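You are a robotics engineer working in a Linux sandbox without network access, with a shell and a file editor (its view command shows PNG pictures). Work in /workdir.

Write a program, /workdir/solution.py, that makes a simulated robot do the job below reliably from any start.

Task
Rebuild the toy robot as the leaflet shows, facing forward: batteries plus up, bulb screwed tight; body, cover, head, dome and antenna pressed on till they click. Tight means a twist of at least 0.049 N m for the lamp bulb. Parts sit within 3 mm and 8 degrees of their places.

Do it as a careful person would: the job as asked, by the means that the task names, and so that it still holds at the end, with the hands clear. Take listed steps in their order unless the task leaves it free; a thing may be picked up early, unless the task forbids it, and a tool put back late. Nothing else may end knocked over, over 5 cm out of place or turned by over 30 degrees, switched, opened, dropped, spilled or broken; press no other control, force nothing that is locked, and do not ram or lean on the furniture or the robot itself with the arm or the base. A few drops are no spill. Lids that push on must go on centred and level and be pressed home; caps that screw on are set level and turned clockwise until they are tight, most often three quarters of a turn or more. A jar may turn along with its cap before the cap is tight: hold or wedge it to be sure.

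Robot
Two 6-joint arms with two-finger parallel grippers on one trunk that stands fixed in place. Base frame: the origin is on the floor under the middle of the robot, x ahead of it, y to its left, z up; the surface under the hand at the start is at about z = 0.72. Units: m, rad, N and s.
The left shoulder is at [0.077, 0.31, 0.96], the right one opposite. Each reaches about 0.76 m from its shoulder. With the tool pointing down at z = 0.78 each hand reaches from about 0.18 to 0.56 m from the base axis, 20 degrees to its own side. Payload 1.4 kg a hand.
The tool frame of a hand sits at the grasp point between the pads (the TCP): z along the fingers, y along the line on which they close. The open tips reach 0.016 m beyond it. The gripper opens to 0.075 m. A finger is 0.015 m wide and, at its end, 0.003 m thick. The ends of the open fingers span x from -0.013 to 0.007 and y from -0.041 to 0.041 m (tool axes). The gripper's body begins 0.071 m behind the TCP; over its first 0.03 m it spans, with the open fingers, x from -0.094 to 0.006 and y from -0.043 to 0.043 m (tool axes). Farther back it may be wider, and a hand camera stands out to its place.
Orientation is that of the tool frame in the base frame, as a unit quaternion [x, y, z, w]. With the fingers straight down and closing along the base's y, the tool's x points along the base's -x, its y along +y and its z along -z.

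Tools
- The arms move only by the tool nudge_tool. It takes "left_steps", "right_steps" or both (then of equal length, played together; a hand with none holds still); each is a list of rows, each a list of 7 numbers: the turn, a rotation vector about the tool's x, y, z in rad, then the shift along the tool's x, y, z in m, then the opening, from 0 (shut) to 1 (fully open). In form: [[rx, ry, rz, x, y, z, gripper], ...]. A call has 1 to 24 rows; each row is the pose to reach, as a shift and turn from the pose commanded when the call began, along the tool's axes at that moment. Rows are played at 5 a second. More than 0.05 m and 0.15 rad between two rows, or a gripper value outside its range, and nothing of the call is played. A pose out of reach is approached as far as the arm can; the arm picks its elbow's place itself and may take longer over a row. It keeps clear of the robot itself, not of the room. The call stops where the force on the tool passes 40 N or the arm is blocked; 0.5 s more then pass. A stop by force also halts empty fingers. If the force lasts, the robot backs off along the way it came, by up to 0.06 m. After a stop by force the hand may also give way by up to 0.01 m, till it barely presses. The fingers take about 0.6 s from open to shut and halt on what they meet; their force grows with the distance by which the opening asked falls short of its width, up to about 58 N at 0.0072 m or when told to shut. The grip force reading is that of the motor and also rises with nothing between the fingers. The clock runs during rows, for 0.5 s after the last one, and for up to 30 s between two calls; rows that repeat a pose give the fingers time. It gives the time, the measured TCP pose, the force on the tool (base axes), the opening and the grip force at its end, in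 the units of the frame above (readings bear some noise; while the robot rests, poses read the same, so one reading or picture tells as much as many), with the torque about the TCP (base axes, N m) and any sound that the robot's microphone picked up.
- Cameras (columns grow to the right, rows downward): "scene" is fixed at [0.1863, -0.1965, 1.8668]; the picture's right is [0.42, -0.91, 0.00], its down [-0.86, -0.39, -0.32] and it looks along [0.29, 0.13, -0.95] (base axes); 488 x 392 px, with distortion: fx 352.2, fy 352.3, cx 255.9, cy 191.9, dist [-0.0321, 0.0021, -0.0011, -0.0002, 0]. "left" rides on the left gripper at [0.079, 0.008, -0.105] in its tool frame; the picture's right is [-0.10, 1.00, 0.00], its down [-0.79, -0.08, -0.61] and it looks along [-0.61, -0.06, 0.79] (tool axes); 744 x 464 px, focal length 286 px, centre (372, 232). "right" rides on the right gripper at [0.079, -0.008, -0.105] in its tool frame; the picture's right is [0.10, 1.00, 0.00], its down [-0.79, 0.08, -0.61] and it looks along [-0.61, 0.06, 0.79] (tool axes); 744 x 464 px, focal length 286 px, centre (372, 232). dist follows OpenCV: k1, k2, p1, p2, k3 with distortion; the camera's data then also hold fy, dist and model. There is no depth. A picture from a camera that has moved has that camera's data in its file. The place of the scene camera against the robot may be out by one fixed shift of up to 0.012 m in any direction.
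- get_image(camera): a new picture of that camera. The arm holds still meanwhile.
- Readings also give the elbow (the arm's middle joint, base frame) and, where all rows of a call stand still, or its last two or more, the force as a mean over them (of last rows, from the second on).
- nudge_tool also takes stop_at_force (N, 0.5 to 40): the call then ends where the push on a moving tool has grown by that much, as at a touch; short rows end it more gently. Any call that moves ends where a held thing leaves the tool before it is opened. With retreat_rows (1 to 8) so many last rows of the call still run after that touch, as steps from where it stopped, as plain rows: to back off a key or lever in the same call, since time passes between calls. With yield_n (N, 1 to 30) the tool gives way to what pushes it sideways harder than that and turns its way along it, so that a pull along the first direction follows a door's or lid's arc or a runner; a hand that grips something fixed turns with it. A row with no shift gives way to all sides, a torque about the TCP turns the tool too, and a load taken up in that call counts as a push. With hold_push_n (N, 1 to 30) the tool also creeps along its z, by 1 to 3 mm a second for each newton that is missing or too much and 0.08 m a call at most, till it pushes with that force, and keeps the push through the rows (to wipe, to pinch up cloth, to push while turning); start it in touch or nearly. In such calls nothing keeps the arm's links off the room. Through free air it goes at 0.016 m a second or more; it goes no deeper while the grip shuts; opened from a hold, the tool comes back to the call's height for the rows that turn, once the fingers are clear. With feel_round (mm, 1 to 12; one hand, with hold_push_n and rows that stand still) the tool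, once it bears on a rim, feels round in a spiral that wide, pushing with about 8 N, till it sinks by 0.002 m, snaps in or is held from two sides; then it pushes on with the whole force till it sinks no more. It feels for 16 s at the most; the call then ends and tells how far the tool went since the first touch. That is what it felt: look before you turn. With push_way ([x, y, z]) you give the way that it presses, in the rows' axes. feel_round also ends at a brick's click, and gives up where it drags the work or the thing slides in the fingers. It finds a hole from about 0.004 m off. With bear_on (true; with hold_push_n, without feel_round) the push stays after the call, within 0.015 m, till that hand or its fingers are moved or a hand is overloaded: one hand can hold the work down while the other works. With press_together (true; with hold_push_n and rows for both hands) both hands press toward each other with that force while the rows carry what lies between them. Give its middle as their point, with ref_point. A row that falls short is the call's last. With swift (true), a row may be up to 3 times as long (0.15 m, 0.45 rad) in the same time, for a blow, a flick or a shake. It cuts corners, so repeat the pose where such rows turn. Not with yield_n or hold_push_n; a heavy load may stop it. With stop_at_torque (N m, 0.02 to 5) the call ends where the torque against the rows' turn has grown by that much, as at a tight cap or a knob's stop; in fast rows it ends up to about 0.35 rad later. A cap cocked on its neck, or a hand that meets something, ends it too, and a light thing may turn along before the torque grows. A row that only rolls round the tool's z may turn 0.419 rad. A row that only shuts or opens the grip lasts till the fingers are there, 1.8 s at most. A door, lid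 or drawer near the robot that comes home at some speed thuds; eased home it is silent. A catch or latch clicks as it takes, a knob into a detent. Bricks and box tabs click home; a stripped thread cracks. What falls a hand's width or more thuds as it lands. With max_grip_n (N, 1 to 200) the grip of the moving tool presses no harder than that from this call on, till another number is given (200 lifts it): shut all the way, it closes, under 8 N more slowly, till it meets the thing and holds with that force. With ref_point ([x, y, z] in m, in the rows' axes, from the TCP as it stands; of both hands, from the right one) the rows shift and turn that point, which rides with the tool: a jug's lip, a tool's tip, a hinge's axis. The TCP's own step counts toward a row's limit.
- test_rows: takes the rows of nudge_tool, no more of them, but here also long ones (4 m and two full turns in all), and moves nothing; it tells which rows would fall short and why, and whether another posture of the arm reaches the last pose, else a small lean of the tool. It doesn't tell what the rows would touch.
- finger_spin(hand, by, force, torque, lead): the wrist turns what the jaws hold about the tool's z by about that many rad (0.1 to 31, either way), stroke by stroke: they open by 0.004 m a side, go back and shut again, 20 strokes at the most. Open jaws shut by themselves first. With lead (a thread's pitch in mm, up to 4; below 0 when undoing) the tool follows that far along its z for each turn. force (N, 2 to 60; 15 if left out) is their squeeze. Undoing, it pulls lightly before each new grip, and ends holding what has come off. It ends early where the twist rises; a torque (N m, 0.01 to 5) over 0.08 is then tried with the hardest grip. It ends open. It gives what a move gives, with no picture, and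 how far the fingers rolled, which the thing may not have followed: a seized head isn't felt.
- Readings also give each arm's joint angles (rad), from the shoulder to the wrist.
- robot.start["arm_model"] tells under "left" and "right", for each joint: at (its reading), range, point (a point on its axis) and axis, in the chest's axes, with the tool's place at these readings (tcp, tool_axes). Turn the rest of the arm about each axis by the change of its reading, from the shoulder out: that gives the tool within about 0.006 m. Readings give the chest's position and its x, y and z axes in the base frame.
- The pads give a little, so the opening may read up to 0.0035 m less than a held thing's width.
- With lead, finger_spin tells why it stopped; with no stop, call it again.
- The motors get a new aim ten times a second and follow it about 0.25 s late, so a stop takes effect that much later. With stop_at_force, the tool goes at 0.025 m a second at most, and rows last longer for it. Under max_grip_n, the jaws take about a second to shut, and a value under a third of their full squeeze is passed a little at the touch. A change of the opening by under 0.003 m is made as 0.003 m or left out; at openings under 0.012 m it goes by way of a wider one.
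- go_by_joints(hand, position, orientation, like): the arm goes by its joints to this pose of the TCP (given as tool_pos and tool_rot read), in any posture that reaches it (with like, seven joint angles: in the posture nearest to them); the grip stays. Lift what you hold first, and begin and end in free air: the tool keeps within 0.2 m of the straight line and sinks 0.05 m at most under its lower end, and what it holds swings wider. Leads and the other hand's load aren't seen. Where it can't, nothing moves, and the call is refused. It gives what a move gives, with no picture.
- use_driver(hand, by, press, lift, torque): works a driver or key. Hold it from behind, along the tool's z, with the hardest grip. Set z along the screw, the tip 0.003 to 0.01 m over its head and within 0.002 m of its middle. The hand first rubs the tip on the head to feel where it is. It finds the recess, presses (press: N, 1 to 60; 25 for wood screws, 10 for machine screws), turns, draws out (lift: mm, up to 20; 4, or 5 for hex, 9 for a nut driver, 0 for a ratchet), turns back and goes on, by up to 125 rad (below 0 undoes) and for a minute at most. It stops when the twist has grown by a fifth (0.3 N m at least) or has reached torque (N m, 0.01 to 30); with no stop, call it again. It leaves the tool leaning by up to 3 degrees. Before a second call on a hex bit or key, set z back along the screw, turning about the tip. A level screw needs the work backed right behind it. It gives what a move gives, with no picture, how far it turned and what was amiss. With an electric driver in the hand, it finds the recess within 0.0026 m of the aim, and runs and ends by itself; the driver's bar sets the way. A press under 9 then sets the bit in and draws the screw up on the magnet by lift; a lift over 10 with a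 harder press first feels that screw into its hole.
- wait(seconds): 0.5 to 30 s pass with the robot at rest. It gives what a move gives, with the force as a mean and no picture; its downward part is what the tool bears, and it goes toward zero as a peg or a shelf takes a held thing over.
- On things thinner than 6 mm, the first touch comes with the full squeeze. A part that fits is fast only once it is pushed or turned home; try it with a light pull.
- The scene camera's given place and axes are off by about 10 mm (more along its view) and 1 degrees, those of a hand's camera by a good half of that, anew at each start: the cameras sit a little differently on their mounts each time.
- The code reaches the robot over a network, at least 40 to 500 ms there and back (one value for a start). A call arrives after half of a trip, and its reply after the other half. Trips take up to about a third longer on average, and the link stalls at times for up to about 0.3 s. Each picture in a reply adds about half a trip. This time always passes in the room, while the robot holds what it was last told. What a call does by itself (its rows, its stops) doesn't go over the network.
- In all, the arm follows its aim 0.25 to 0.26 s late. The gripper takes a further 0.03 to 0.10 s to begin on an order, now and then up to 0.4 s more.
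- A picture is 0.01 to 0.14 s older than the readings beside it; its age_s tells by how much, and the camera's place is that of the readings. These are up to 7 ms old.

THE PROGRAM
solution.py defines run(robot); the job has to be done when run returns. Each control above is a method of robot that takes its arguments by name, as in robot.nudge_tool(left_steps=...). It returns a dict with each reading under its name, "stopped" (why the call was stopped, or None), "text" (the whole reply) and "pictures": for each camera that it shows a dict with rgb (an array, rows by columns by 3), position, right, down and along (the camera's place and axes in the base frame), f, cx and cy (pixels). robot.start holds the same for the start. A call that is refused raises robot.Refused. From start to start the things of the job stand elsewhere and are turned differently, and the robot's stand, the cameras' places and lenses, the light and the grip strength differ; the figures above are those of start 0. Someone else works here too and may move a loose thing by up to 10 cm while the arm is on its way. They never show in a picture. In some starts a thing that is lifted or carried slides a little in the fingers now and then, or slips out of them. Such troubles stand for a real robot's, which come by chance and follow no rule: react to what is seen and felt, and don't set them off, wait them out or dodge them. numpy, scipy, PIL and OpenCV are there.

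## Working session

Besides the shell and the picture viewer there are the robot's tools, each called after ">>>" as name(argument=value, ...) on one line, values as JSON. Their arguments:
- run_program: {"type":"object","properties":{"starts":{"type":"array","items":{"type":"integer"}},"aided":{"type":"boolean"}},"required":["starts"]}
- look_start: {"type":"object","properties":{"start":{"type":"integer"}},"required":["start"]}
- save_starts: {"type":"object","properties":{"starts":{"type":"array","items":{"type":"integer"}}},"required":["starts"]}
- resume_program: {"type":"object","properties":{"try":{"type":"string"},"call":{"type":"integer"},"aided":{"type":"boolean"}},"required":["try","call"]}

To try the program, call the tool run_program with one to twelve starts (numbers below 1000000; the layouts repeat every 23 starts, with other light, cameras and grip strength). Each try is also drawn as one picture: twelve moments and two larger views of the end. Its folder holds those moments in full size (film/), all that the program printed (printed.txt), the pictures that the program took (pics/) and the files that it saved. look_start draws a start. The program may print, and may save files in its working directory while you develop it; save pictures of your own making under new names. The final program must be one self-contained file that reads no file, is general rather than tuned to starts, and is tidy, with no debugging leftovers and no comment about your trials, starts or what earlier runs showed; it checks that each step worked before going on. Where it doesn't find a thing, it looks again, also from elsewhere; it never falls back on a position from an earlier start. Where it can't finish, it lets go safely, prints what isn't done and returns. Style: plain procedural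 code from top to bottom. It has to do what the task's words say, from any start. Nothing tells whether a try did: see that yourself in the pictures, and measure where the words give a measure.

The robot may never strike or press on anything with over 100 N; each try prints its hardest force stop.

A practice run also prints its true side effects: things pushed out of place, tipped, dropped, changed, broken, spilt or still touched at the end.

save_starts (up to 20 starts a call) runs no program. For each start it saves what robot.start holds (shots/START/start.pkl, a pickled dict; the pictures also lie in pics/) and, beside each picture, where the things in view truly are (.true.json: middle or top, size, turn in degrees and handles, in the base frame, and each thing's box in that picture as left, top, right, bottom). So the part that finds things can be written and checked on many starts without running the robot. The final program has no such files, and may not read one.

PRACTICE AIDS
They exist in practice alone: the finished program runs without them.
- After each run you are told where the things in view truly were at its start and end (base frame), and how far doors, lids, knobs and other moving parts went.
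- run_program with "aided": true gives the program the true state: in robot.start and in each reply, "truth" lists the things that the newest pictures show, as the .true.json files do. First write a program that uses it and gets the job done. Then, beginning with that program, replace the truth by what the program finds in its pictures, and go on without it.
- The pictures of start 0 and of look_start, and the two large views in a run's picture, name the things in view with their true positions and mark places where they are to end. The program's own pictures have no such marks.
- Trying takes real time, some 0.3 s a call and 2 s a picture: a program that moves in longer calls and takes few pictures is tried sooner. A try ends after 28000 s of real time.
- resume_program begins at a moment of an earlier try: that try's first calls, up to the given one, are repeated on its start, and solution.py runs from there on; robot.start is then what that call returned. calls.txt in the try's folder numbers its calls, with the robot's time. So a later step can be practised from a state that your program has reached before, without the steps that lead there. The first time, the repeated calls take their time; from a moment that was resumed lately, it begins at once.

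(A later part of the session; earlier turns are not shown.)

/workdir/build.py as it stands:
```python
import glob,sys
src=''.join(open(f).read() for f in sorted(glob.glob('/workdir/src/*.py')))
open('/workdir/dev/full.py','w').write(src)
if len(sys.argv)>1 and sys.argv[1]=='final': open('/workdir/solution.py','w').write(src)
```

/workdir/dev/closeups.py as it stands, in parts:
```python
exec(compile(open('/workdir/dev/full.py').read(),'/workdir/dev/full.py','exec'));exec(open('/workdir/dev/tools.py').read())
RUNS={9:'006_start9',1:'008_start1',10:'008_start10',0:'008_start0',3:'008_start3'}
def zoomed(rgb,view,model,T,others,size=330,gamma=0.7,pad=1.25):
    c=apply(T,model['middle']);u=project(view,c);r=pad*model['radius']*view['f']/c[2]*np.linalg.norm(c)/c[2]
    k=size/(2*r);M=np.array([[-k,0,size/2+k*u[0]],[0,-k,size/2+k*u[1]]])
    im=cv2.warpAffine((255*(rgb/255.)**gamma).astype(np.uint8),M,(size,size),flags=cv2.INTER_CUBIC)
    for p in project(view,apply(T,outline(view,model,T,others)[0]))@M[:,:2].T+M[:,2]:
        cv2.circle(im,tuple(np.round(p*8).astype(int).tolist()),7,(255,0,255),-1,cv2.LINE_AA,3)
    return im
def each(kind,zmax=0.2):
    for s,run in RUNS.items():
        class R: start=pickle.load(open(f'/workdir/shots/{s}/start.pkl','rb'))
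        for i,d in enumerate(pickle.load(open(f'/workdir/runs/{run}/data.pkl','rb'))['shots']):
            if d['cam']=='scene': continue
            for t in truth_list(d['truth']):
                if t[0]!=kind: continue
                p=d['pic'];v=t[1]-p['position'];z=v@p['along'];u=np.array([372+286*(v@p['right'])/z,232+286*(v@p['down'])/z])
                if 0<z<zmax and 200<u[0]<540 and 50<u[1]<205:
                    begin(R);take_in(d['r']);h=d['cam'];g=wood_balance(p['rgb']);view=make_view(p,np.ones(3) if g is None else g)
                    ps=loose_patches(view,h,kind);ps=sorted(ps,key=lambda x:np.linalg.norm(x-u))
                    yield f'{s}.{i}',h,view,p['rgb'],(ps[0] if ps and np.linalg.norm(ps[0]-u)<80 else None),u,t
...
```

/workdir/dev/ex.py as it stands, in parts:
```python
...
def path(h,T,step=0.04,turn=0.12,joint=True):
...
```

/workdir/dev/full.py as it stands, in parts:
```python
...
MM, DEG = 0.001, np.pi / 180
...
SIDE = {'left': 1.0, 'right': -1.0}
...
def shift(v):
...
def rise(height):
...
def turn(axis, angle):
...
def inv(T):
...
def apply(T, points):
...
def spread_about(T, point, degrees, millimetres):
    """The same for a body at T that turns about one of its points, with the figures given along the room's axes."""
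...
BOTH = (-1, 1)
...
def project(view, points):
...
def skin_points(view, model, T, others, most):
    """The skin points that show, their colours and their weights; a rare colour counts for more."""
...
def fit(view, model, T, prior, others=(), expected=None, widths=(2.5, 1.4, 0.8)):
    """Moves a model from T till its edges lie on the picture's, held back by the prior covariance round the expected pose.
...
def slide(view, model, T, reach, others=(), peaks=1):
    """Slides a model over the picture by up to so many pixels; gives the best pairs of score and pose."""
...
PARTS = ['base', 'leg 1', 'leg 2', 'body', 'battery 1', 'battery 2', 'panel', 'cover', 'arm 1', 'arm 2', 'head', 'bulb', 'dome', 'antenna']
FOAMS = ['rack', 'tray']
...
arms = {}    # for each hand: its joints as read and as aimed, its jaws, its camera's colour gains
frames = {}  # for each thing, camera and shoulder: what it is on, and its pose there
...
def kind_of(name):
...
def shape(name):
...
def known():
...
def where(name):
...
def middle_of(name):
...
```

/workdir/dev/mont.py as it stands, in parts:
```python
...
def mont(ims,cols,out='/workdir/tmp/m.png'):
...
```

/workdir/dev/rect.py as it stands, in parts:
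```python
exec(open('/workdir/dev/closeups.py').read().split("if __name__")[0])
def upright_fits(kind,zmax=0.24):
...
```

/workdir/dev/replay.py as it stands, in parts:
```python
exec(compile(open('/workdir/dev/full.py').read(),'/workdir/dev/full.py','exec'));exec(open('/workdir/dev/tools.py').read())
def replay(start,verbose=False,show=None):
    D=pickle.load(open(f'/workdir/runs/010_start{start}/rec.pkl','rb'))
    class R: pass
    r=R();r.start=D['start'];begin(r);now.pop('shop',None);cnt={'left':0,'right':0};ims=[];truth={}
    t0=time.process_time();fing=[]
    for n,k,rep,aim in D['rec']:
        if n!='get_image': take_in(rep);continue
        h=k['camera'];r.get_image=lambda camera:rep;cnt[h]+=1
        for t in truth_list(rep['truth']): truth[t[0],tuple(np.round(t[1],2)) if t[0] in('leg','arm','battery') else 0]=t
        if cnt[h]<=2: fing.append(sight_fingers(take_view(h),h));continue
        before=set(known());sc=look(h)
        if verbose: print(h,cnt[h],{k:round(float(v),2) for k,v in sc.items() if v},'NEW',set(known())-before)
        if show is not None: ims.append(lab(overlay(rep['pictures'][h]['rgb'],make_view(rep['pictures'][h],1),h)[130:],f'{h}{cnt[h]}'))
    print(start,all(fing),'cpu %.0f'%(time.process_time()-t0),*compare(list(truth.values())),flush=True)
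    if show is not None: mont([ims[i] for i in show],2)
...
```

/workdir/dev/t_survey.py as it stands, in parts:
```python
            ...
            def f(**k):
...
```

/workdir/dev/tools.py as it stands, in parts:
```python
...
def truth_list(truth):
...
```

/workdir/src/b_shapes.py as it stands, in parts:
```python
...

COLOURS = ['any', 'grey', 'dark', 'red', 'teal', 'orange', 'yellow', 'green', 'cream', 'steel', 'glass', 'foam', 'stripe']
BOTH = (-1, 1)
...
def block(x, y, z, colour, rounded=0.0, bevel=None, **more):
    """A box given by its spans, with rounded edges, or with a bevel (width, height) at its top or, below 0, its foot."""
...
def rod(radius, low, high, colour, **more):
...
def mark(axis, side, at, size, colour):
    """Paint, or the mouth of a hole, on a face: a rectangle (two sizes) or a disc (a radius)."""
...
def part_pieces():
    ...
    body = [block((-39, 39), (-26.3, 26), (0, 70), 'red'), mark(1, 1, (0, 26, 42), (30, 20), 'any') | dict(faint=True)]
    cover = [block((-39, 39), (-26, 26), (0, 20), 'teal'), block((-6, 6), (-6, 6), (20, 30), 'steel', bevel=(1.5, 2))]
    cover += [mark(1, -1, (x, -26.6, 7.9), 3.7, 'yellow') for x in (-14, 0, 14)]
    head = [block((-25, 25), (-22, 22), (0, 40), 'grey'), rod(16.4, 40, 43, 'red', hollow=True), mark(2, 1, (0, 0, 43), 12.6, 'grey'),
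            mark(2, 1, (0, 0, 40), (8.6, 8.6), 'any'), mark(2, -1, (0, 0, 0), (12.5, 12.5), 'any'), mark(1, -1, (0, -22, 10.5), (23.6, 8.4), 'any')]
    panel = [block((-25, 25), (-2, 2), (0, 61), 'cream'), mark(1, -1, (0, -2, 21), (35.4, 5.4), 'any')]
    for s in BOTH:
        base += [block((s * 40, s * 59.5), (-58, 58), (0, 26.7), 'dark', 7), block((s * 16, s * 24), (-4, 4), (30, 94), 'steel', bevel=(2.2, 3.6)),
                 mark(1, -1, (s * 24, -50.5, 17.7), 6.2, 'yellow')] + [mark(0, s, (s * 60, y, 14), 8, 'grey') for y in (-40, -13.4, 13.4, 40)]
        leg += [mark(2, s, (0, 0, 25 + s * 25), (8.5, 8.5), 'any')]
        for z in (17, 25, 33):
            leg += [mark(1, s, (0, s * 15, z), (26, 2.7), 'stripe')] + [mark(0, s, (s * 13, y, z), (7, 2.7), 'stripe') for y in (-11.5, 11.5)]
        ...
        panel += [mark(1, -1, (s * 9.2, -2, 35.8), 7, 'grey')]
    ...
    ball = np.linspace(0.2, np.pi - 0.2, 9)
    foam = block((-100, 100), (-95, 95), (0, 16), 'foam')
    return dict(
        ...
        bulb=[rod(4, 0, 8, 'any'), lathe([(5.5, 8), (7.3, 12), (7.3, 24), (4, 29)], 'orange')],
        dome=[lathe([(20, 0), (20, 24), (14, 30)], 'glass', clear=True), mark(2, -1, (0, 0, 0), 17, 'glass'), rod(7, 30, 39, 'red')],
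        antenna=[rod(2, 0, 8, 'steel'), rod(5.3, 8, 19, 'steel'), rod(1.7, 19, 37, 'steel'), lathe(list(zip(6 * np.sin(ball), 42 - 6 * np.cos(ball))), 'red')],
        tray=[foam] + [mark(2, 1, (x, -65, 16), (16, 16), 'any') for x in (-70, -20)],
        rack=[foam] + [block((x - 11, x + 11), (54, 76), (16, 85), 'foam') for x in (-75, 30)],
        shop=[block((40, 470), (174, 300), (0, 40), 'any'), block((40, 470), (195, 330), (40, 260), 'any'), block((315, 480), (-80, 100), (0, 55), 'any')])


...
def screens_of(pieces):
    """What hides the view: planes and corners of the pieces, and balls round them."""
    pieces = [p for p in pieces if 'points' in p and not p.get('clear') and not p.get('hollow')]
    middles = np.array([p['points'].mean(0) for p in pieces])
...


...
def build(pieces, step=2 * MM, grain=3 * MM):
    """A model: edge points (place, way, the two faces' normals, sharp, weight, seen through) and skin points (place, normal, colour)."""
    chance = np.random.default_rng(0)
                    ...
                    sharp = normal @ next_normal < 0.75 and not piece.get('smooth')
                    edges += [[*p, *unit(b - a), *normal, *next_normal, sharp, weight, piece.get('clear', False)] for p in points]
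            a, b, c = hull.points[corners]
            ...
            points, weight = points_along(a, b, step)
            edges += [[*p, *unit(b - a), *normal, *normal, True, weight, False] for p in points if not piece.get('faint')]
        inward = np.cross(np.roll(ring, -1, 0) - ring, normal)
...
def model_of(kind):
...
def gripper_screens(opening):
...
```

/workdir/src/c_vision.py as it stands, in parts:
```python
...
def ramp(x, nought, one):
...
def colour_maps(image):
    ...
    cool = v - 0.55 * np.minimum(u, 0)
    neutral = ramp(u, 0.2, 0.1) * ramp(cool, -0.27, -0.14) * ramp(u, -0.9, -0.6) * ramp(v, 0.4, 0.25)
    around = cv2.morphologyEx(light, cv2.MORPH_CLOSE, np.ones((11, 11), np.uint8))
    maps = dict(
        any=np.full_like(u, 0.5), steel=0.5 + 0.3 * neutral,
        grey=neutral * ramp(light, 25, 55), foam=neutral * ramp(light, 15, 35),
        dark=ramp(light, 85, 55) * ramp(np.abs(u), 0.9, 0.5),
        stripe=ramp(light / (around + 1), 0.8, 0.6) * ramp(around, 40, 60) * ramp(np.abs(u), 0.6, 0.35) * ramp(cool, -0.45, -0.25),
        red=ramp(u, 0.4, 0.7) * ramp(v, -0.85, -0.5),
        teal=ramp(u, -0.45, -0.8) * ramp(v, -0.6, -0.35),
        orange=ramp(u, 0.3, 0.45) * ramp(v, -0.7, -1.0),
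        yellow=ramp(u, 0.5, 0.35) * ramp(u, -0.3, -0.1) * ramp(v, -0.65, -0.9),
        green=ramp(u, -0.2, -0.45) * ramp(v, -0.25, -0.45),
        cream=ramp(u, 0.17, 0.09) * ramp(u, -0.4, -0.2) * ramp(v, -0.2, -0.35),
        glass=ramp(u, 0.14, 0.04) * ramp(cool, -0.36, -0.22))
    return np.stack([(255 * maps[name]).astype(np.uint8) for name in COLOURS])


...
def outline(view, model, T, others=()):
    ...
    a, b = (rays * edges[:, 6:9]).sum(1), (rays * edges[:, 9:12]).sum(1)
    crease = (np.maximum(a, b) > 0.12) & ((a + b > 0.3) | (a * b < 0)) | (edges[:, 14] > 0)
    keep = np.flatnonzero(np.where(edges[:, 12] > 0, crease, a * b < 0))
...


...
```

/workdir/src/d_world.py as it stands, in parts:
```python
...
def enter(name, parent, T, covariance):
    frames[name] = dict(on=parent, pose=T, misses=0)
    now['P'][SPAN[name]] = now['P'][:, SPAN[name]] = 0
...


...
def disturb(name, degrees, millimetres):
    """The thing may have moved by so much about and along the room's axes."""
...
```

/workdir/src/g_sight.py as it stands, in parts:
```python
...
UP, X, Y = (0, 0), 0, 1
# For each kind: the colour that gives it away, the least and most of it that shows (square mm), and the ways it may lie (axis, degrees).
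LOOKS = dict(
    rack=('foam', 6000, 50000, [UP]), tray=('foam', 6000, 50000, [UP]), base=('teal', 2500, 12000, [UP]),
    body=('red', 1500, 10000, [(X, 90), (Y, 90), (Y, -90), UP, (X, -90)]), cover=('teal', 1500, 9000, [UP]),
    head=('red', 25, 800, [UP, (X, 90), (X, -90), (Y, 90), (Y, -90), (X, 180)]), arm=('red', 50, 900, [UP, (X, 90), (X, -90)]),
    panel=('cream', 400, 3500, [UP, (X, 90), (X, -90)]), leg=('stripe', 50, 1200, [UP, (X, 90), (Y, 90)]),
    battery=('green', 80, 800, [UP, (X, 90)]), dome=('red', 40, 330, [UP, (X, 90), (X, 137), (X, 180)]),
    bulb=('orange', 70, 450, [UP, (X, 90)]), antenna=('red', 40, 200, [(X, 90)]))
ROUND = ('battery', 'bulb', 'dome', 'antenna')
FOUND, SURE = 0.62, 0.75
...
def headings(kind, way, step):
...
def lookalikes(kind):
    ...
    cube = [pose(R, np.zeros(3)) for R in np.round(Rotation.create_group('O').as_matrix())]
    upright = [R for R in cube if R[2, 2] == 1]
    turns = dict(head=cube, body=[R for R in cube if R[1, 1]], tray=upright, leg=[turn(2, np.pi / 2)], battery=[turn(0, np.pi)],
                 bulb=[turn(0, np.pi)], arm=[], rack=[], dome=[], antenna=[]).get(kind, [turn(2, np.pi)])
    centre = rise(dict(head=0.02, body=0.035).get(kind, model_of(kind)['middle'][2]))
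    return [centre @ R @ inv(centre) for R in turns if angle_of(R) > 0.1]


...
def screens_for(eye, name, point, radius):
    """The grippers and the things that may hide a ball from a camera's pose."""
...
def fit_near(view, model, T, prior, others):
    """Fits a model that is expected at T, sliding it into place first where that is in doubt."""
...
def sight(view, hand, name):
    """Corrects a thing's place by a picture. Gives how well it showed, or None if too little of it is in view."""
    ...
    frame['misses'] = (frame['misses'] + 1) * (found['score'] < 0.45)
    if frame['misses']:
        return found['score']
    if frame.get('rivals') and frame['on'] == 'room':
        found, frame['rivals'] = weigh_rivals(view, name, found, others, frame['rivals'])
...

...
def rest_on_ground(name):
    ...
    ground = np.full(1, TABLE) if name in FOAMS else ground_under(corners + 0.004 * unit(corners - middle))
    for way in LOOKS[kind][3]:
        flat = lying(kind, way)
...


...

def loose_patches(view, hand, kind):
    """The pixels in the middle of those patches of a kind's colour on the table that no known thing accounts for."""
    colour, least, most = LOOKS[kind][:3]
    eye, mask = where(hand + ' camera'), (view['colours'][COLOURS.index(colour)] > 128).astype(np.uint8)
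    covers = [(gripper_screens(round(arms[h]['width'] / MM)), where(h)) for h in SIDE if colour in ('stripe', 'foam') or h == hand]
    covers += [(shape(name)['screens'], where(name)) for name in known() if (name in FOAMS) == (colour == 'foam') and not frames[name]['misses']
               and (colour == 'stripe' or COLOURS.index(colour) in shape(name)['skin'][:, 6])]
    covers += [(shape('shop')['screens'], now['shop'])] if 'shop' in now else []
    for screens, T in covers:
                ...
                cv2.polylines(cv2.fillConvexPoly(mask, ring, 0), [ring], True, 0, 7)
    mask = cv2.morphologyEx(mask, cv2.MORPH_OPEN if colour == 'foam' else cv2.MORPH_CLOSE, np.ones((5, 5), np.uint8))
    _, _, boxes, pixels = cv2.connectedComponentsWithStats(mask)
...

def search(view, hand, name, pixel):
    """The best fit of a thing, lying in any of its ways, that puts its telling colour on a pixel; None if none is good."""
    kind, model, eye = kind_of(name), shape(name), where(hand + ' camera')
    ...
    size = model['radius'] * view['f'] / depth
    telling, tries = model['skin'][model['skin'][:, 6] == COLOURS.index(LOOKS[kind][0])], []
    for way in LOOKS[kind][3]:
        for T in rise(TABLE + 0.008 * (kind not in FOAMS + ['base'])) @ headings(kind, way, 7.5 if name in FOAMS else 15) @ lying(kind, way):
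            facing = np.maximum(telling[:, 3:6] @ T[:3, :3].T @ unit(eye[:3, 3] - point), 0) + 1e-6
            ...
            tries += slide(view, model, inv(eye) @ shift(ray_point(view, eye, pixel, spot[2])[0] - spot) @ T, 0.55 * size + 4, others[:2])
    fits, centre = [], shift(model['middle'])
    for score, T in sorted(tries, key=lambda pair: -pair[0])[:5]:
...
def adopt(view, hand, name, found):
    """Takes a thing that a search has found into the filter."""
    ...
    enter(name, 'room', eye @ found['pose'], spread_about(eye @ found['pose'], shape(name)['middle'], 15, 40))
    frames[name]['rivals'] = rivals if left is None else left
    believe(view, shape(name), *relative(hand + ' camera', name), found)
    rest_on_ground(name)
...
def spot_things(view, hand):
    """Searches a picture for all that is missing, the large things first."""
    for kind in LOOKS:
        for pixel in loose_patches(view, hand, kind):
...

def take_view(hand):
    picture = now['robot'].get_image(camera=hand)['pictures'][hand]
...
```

View /workdir/tmp/m.png

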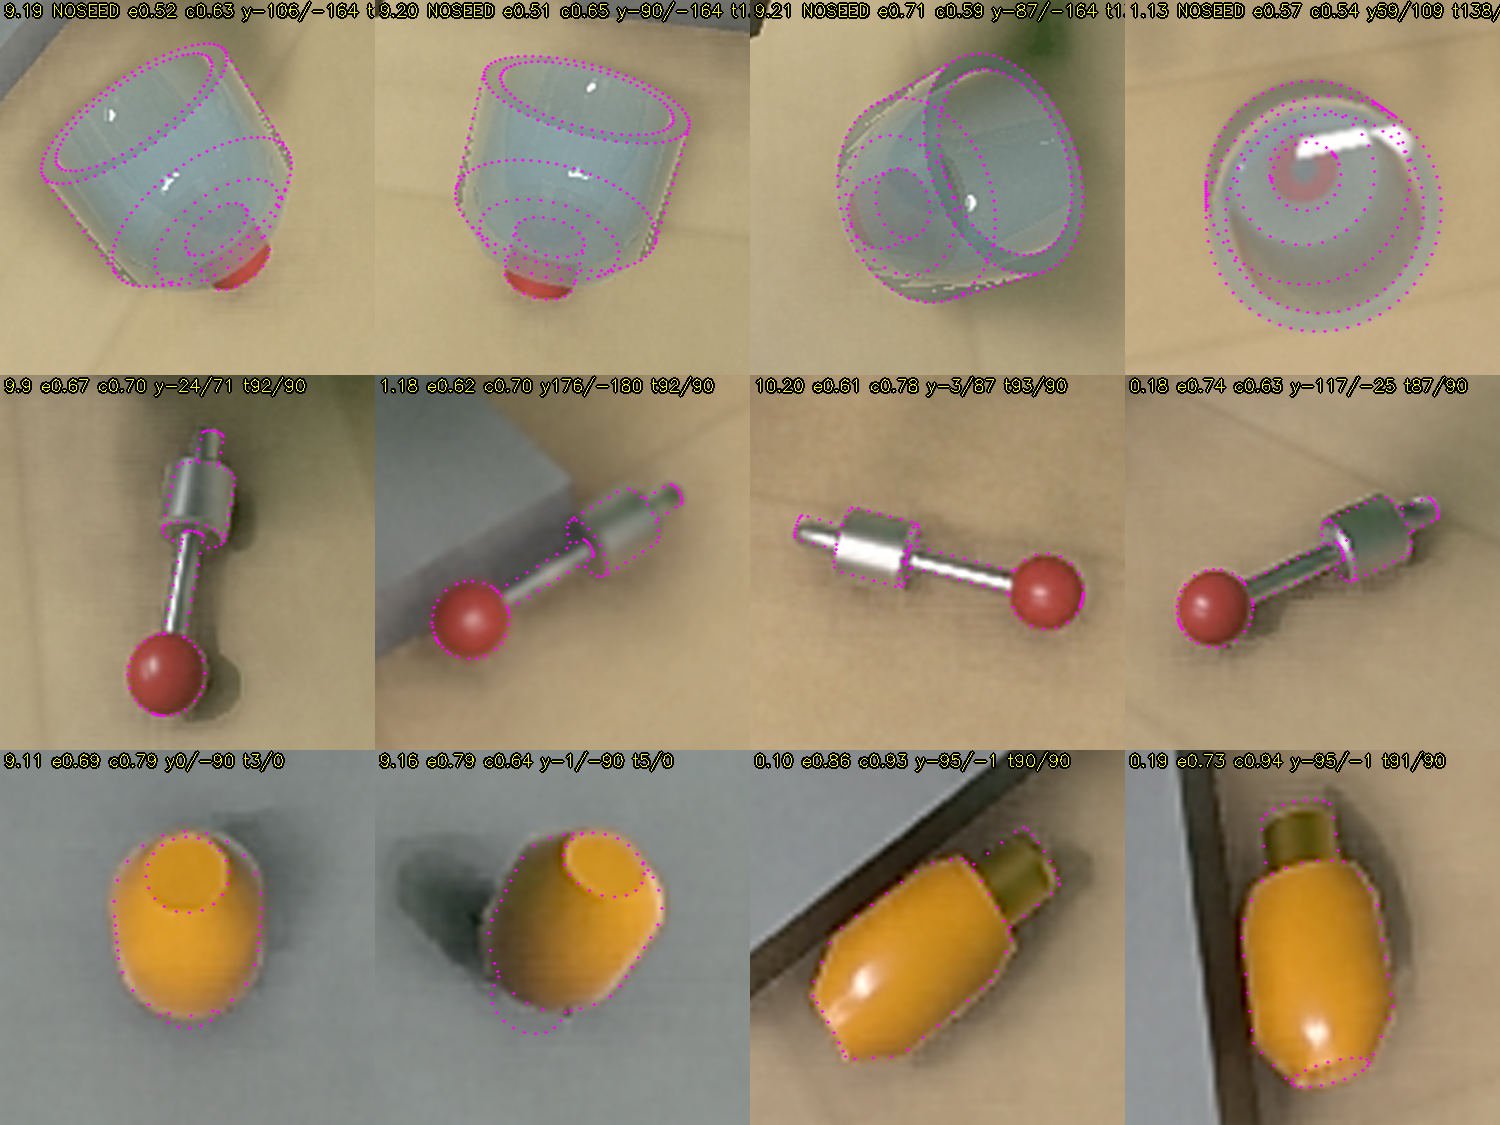

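```bash
cd /workdir; python - <<'E'
s=open('src/b_shapes.py').read()
s=s.replace("'glass', clear=True), mark(2, -1, (0, 0, 0), 17, 'glass'), rod(7, 30, 39, 'red')]","'glass', smooth=True), rod(7, 30, 39, 'red')]\n        + [mark(2, -1, (0, 0, 0), radius, 'glass') for radius in (17, 19.9)]")
s=s.replace(" and not p.get('clear') and"," and").replace("sharp, weight, piece.get('clear', False)]","sharp, weight]").replace("True, weight, False] for p","True, weight] for p").replace("sharp, weight, seen through)","sharp, weight)")
s=s.replace("(s * 60, y, 14), 8, 'grey')","(s * 60, y, 14), 8, 'steel')")
s=s.replace("foam = block((-100, 100), (-95, 95), (0, 16), 'foam')","foam = block((-100, 100), (-95, 95), (0, 16), 'grey')").replace("(16, 85), 'foam')","(16, 85), 'grey')").replace("'glass', 'foam', 'stripe']","'glass', 'stripe']")
open('src/b_shapes.py','w').write(s)
s=open('src/c_vision.py').read()
s=s.replace(" | (edges[:, 14] > 0)","")
a=s.index("    neutral = ramp(u"); b=s.index("    return np.stack([(255 * maps")
s=s[:a]+"""    around = cv2.morphologyEx(light, cv2.MORPH_CLOSE, np.ones((11, 11), np.uint8))
    plain = ramp(np.abs(u), 0.65, 0.35)
    maps = dict(
        any=plain, steel=0.85 * plain * ramp(v, -0.9, -0.6),
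        grey=plain * ramp(u, 0.2, 0.12) * ramp(cool, -0.34, -0.22) * ramp(light, 15, 40),
        dark=ramp(light, 85, 55) * ramp(np.abs(u), 0.9, 0.5),
        stripe=plain * ramp(light / (around + 1), 0.8, 0.6) * ramp(around, 40, 60) * ramp(cool, -0.45, -0.25),
        red=ramp(u, 0.35, 0.6) * ramp(v, -0.85, -0.5),
        teal=ramp(u, -0.35, -0.7) * ramp(v, -0.6, -0.35),
        orange=ramp(u, 0.2, 0.35) * ramp(v, -0.7, -1.0),
        yellow=ramp(u, 0.6, 0.4) * ramp(u, -0.65, -0.35) * ramp(v, -0.3, -0.6),
        green=ramp(u, 0, -0.22) * ramp(v, -0.28, -0.45),
        cream=ramp(u, 0.175, 0.13) * ramp(u, -0.3, -0.1) * ramp(v, -0.18, -0.3),
        glass=plain * ramp(u, 0.13, 0.05) * ramp(cool, -0.38, -0.26))
"""+s[b:]
open('src/c_vision.py','w').write(s)
s=open('src/g_sight.py').read()
a=s.index("# For each kind: the colour"); b=s.index("ROUND = (")
s=s[:a]+"""WAYS = dict(  # how each kind of thing may lie: an axis, and the degrees by which it is turned about that
    rack=[UP], tray=[UP], base=[UP], body=[(X, 90), (Y, 90), (Y, -90), UP, (X, -90)], cover=[UP],
    head=[UP, (X, 90), (X, -90), (Y, 90), (Y, -90), (X, 180)], arm=[UP, (X, 90), (X, -90)], panel=[UP, (X, 90), (X, -90)],
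    leg=[UP, (X, 90), (Y, 90)], battery=[UP, (X, 90)], dome=[UP, (X, 90), (X, 137), (X, 180)], bulb=[UP, (X, 90)], antenna=[(X, 90)])
TELLS = [  # a colour that gives a kind away, and the least and most of it that shows (square mm)
    ('base', 'teal', 2500, 12000), ('body', 'red', 1500, 10000), ('cover', 'teal', 1500, 9000), ('head', 'red', 25, 800),
    ('arm', 'red', 50, 900), ('panel', 'cream', 400, 3500), ('leg', 'stripe', 50, 1200), ('battery', 'green', 80, 800),
    ('dome', 'red', 60, 330), ('dome', 'glass', 500, 2500), ('bulb', 'orange', 70, 450), ('antenna', 'red', 40, 220)]
BERTHS = [  # where a kind is kept on its foam (mm)
    ('cover', 'rack', (-30, -3, 16)), ('arm', 'rack', (-75, 65, 21)), ('arm', 'rack', (30, 65, 21)), ('panel', 'tray', (52, -65, 3.5))]
"""+s[b:]
s=s.replace("LOOKS[kind][3]","WAYS[kind]").replace(" tray=upright,","").replace("    upright = [R for R in cube if R[2, 2] == 1]\n","").replace("arm=[], rack=[], dome","arm=[], rack=[], tray=[], dome")
s=s.replace("def loose_patches(view, hand, kind):","def loose_patches(view, hand, colour, least, most):").replace("    colour, least, most = LOOKS[kind][:3]\n","").replace("those patches of a kind's colour","those patches of a colour")
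a=s.index("    covers = [(gripper_screens"); b=s.index("    covers += [(shape('shop')")
s=s[:a]+"""    plain = colour in ('stripe', 'glass')
    covers = [(gripper_screens(round(arms[h]['width'] / MM)), where(h)) for h in SIDE if plain or h == hand]
    covers += [(shape(name)['screens'], where(name)) for name in known() if not frames[name]['misses']
               and (colour == 'glass' if name in FOAMS else plain or COLOURS.index(colour) in shape(name)['skin'][:, 6])]
"""+s[b:]
s=s.replace("cv2.MORPH_OPEN if colour == 'foam'","cv2.MORPH_OPEN if colour == 'glass'")
s=s.replace("def search(view, hand, name, pixel):","def search(view, hand, name, colour, pixel):").replace("COLOURS.index(LOOKS[kind][0])","COLOURS.index(colour)").replace("puts its telling colour on a pixel","puts one of its colours on a pixel")
s=s.replace("(kind not in FOAMS + ['base'])) @ headings(kind, way, 7.5 if name in FOAMS else 15)","(kind != 'base')) @ headings(kind, way, 15)")
a=s.index("    for kind in LOOKS:"); b=s.index("def take_view")
s=s[:a]+"""    for kind, colour, least, most in TELLS:
        for pixel in loose_patches(view, hand, colour, least, most) if missing(kind) else []:
            for name in missing(kind)[:1]:
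                found = search(view, hand, name, colour, pixel)
                if found:
                    adopt(view, hand, name, found)
        for name, foam, berth in [(name, foam, berth) for kept, foam, berth in BERTHS for name in known() if kind_of(name) == kept == kind]:
            if missing(foam) and frames[name]['on'] == 'room' and where(name)[2, 2] > 0.9:
                eye, T = where(hand + ' camera'), where(name) @ shift(np.multiply(berth, -MM))
                others = screens_for(eye, foam, T[:3, 3], shape(foam)['radius'])
                found = fit_near(view, shape(foam), inv(eye) @ T, spread_about(T, np.multiply(berth, MM), 4, 6), others)
                if found['score'] > 0.7 and found['shown'] > 35:
                    adopt(view, hand, foam, found)


def missing(kind):
    \"\"\"The loose things of a kind that have not been found, or were not where they should have shown.\"\"\"
    return [name for name in FOAMS + PARTS if kind_of(name) == kind and (name not in frames or frames[name]['misses'] and frames[name]['on'] == 'room')]


"""+s[b:]
open('src/g_sight.py','w').write(s)
s=open('dev/replay.py').read()
s=s.replace("def replay(","""_search=search;CUR={};STATS=[]
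def search(view,hand,name,colour,pixel):
    global FOUND
    keep=FOUND;FOUND=0.3;f=_search(view,hand,name,colour,pixel);FOUND=keep
    if f:
        c=apply(where(hand+' camera')@f['pose'],shape(name)['middle']);d=min([np.linalg.norm(c-t[1]) for t in CUR['truth'] if t[0]==kind_of(name)]+[9])
        STATS.append((kind_of(name),d<0.035,f['score']*f['shown']/(f['shown']+3),f['edges'],f['colours'],f['shown']))
    return _search(view,hand,name,colour,pixel) if f and f['score']>0.5 else None
def replay(""").replace("before=set(known())","CUR['truth']=truth_list(rep['truth']);before=set(known())")
s+="    pickle.dump(STATS,open(f'/workdir/tmp/stats{sys.argv[1]}.pkl','wb'))\n"
open('dev/replay.py','w').write(s)
E
cat > dev/rep.sh <<'E'
cd /workdir; python build.py; export OMP_NUM_THREADS=1 OPENBLAS_NUM_THREADS=1; cd dev; (python replay.py 23 24 25 27 29 31 > ../tmp/a.txt 2>&1 & python replay.py 32 33 35 39 43 44 > ../tmp/b.txt 2>&1; wait); cat ../tmp/a.txt ../tmp/b.txt
python - <<'F'
import pickle,numpy as np
S=sum([pickle.load(open(f'/workdir/tmp/stats{s}.pkl','rb')) for s in (23,32)],[])
for k in sorted({s[0] for s in S}): print(k,'true',*[int(100*x) for x in sorted(s[2] for s in S if s[0]==k and s[1])][:14],'| false',*[int(100*x) for x in sorted(s[2] for s in S if s[0]==k and not s[1])][::-1][:6])
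F
E
bash dev/rep.sh
```

```text
23 True cpu 12 ['panel:[-1, -3, 1] y-0 t1 m0'] 0.6211962587771246
24 True cpu 11 ['head:[-29, 74, 20] y0 t66 m0'] 0.9198883301461406
25 True cpu 12 ['base:[0, -1, 0] y180 t0 m0', 'panel:[-1, -3, 1] y-0 t2 m0'] 1.0414487053602532
27 True cpu 11 ['antenna:MISSING'] 0.866318983106606
29 True cpu 13 [] 0.72899809733891
31 True cpu 15 [] 0.9099087314944417
32 True cpu 11 ['bulb:MISSING', 'panel:[-1, -4, 2] y0 t2 m0', 'antenna:[7, -9, -10] y0 t-2 m0'] 0.9255124370123068
33 True cpu 12 [] 0.7217595401016587
35 True cpu 11 [] 1.0769957338797016
39 True cpu 12 ['panel:[-2, -3, 2] y1 t2 m0', 'arm 1:[0, -23, 1] y-180 t-0 m0'] 0.6287933482396115
43 True cpu 12 ['antenna:MISSING', 'panel:[-2, -4, 2] y0 t2 m0', 'dome:[3, 2, -4] y0 t-1 m0'] 0.8643242379192652
44 True cpu 11 ['antenna:MISSING'] 0.7000320883649868
antenna true 48 50 56 58 59 59 59 60 60 60 60 60 60 61 | false 54 50 49 46 42 42
arm true 50 64 65 67 69 69 72 74 74 74 74 78 78 79 | false 69 61 59 56 56 55
base true 70 71 75 77 78 79 80 80 82 82 83 84 85 | false 41
battery true 68 69 69 69 70 70 70 71 72 72 73 73 73 73 | false 61 60 59 58 57 56
body true 67 71 73 75 76 77 78 84 85 86 89 89 | false
bulb true 49 53 55 56 57 58 58 58 61 62 64 65 65 68 | false
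cover true 65 65 66 67 68 68 69 69 69 70 72 73 | false 43
dome true 53 55 57 63 67 67 71 71 71 73 76 79 80 | false 66 63 62 58 57 57
head true 61 61 63 64 65 67 70 71 74 75 78 79 80 | false 70 70 65 61 60 60
leg true 39 42 46 47 48 48 66 78 78 78 82 83 84 84 | false 58 57 52 52 51 51
panel true 57 62 64 65 66 66 68 68 69 69 72 72 80 | false 46 44 43 42 39 39
```

```bash
cd /workdir; cat > tmp/v.py <<'E'
import sys; sys.path.insert(0,'/workdir/dev')
import replay as R
from replay import *
exec("def zoomed"+open('/workdir/dev/closeups.py').read().split("def zoomed")[1].split("def each")[0])
ims=[];want={}
_a=R.adopt
def adopt(view,hand,name,found):
    _a(view,hand,name,found)
    if kind_of(name) in want: ims.append(lab(zoomed(view['rgb'],view,shape(name),inv(where(hand+' camera'))@where(name),screens_for(where(hand+' camera'),name,middle_of(name),0.05),250,pad=1.5),f"{cur} {name} e{found['edges']:.2f} c{found['colours']:.2f} s{found['shown']:.0f}"))
R.adopt=adopt
_m=R.make_view
R.make_view=lambda p,g:_m(p,g)|dict(rgb=p['rgb'])
for cur,want in ((24,['head']),(25,['base','panel']),(39,['arm','panel']),(32,['antenna','panel']),(43,['dome'])): replay(cur)
mont(ims,6)
E
export OMP_NUM_THREADS=1; python tmp/v.py >/dev/null
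```

```text
(no output)
```

View /workdir/tmp/m.png

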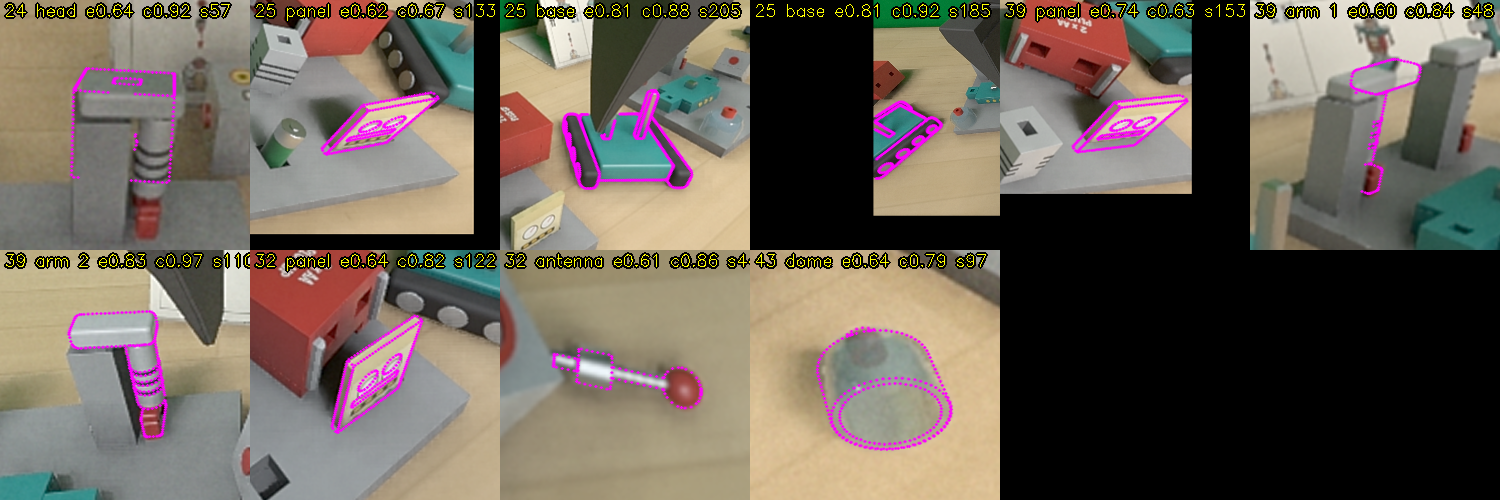

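```bash
cd /workdir; python - <<'E'
s=open('src/g_sight.py').read()
a=s.index("TELLS = ["); b=s.index("BERTHS = [")
s=s[:a]+"""TELLS = [  # a colour that gives a kind away, the least and most of it that shows (square mm), and the score that a fit must reach
    ('base', 'teal', 2500, 12000, 0.62), ('body', 'red', 1500, 10000, 0.62), ('cover', 'teal', 1500, 9000, 0.6), ('head', 'red', 25, 800, 0.61),
    ('arm', 'red', 50, 900, 0.63), ('panel', 'cream', 400, 3500, 0.55), ('leg', 'stripe', 50, 1200, 0.65), ('battery', 'green', 80, 800, 0.65),
    ('dome', 'red', 60, 330, 0.62), ('dome', 'glass', 500, 2500, 0.63), ('bulb', 'orange', 70, 450, 0.5), ('antenna', 'red', 40, 220, 0.56)]
"""+s[b:]
s=s.replace("""('panel', 'tray', (52, -65, 3.5))]""","""('panel', 'tray', (52, -65, 3.5))]""")
s=s.replace("bulb=[turn(0, np.pi)], arm=[], rack","bulb=[turn(0, np.pi)], rack")
s=s.replace("    centre = rise(dict(head=0.02, body=0.035).get(kind, model_of(kind)['middle'][2]))\n","    centre = shift(dict(head=(0, 0, 0.02), body=(0, 0, 0.035), arm=(0.021, 0, 0)).get(kind, model_of(kind)['middle'] * [0, 0, 1]))\n")
a=s.index("    fits, centre = [], shift(model['middle'])"); b=s.index("def adopt")
s=s[:a]+"""    tries = sorted(tries, key=lambda pair: -pair[0])[:5]
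    tries += [(1, inv(eye) @ where(foam) @ shift(np.multiply(berth, MM))) for kept, foam, berth in BERTHS if kept == kind and foam in frames]
    fits, centre = [], shift(model['middle'])
    for score, T in tries:
        for step in (14 * DEG, 14 * DEG, 7 * DEG) * (kind in ('head', 'body', 'dome')):
            turns = [T @ centre @ turn(axis, s * step) @ inv(centre) for axis in range(3) for s in BOTH]
            score, T = max([(score, T)] + [pair for U in turns for pair in slide(view, model, U, 6, others[:2])], key=lambda pair: pair[0])
        prior = spread_about(eye @ T, model['middle'], 8, 12)
        found = fit(view, model, T, prior, others, None, [w for w in (6, 4) if w < size / 10] + [2.5, 2, 1.4, 0.8])
        points, colours, _ = skin_points(view, model, found['pose'], others, None)
        off = np.linalg.norm(project(view, apply(found['pose'], points[colours == COLOURS.index(colour)])) - pixel, axis=1)
        fits += [found] * int(off.min(initial=1e3) < 0.45 * size and quality(found) > least)
    return max(fits, key=evidence, default=None)


def quality(found):
    return found['score'] * found['shown'] / (found['shown'] + 3)


"""+s[b:]
s=s.replace("def search(view, hand, name, colour, pixel):","def search(view, hand, name, colour, pixel, least):")
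s=s.replace("    frames[name]['rivals'] = rivals if left is None else left\n","    frames[name].update(rivals=rivals if left is None else left, trust=quality(found))\n")
s=s.replace("""    if frame['misses']:
        return found['score']
""","""    frame['trust'] = 0 if frame['misses'] else max(frame['trust'], quality(found))
    if frame['misses']:
        return found['score']
""")
a=s.index("    for kind, colour, least, most in TELLS:"); b=s.index("def take_view")
s=s[:a]+"""    for kind, colour, least, most, score in TELLS:
        names = [name for name in PARTS if kind_of(name) == kind and (name not in frames or frames[name]['on'] == 'room')]
        for pixel in loose_patches(view, hand, colour, least, most) if names else []:
            name = min(names, key=trust_in)
            found = trust_in(name) < 0.72 and search(view, hand, name, colour, pixel, max(score, trust_in(name) + 0.02))
            if found:
                adopt(view, hand, name, found)
        for name, foam, berth in [(name, foam, berth) for kept, foam, berth in BERTHS for name in names if kept == kind]:
            if not trust_in(foam) and trust_in(name) and where(name)[2, 2] > 0.9:
                eye, T = where(hand + ' camera'), where(name) @ shift(np.multiply(berth, -MM))
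                others = screens_for(eye, foam, T[:3, 3], shape(foam)['radius'])
                found = fit_near(view, shape(foam), inv(eye) @ T, spread_about(T, np.multiply(berth, MM), 4, 6), others)
                if found['score'] > 0.7 and found['shown'] > 35:
                    adopt(view, hand, foam, found)
                    T = where(foam) @ shift(np.multiply(berth, MM))
                    frames[name]['pose'] = T
                    disturb(name, 4, 6)
                    sight(view, hand, name)


def trust_in(name):
    \"\"\"How well a thing has shown at best; nought if it has not been found, or was not where it should have shown.\"\"\"
    return frames[name]['trust'] if name in frames else 0


"""+s[b:]
s=s.replace("""                    T = where(foam) @ shift(np.multiply(berth, MM))
                    frames[name]['pose'] = T
""","""                    frames[name]['pose'] = where(foam) @ shift(np.multiply(berth, MM))
""")
open('src/g_sight.py','w').write(s)
s=open('src/d_world.py').read()
s=s.replace("dict(on=parent, pose=T, misses=0)","dict(on=parent, pose=T, misses=0, trust=0)")
open('src/d_world.py','w').write(s)
s=open('dev/replay.py').read()
s=s.replace("def search(view,hand,name,colour,pixel):\n    global FOUND\n    keep=FOUND;FOUND=0.3;f=_search(view,hand,name,colour,pixel);FOUND=keep","def search(view,hand,name,colour,pixel,least):\n    f=_search(view,hand,name,colour,pixel,0.45)").replace("return _search(view,hand,name,colour,pixel) if f and f['score']>0.5 else None","return _search(view,hand,name,colour,pixel,least) if f else None")
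open('dev/replay.py','w').write(s)
E
bash dev/rep.sh
```

```text
23 True cpu 11 [] 0.596777871359814
24 True cpu 12 [] 0.7832355654935826
25 True cpu 16 ['tray:MISSING', 'base:[0, -1, 0] y-179 t0 m0', 'panel:[56, 315, -32] y90 t85 m0'] 1.1525007152955744
27 True cpu 16 [] 0.8338433543288335
29 True cpu 14 [] 0.7133631547775231
31 True cpu 15 ['bulb:[11, -7, -9] y0 t-8 m1', 'dome:[-2, -4, 5] y0 t-27 m0'] 1.0539636994917192
32 True cpu 12 ['panel:[-1, -3, 2] y1 t2 m0', 'antenna:[7, -9, -10] y0 t-1 m0'] 1.2090869462123432
33 True cpu 12 [] 0.5823514048638786
35 True cpu 13 [] 1.038391851310428
39 True cpu 12 ['panel:[-2, -3, 2] y0 t2 m0'] 0.629879094743142
43 True cpu 16 ['panel:[-2, -3, 2] y1 t1 m0'] 0.9705667687819853
44 True cpu 13 [] 0.7436527406171771
antenna true 53 57 59 60 60 61 61 61 63 63 64 65 68 | false 53 48 46 45
arm true 52 65 66 67 67 69 69 70 70 71 71 71 72 74 | false 54 50 49 49 48 48
base true 70 71 75 77 78 79 80 80 82 82 83 84 85 | false
battery true 67 69 69 69 70 70 72 72 72 72 72 73 73 73 | false 61 61 60 58 57 57
body true 67 71 73 75 76 77 78 84 85 86 89 89 | false
bulb true 50 54 56 58 58 64 66 69 69 70 71 72 | false 54
cover true 64 65 67 67 68 68 69 69 69 70 72 73 | false
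dome true 63 65 67 68 71 71 71 72 72 74 75 76 79 | false 67 63 60 59 58 56
head true 53 59 61 64 65 66 67 68 70 71 71 71 72 74 | false 61 59 58 56 55 55
leg true 46 47 48 78 78 82 83 83 84 84 84 84 85 85 | false 53 52 51 51 50 50
panel true 57 62 66 66 68 68 69 69 69 72 72 80 | false 76 72 59 57 53 51
```

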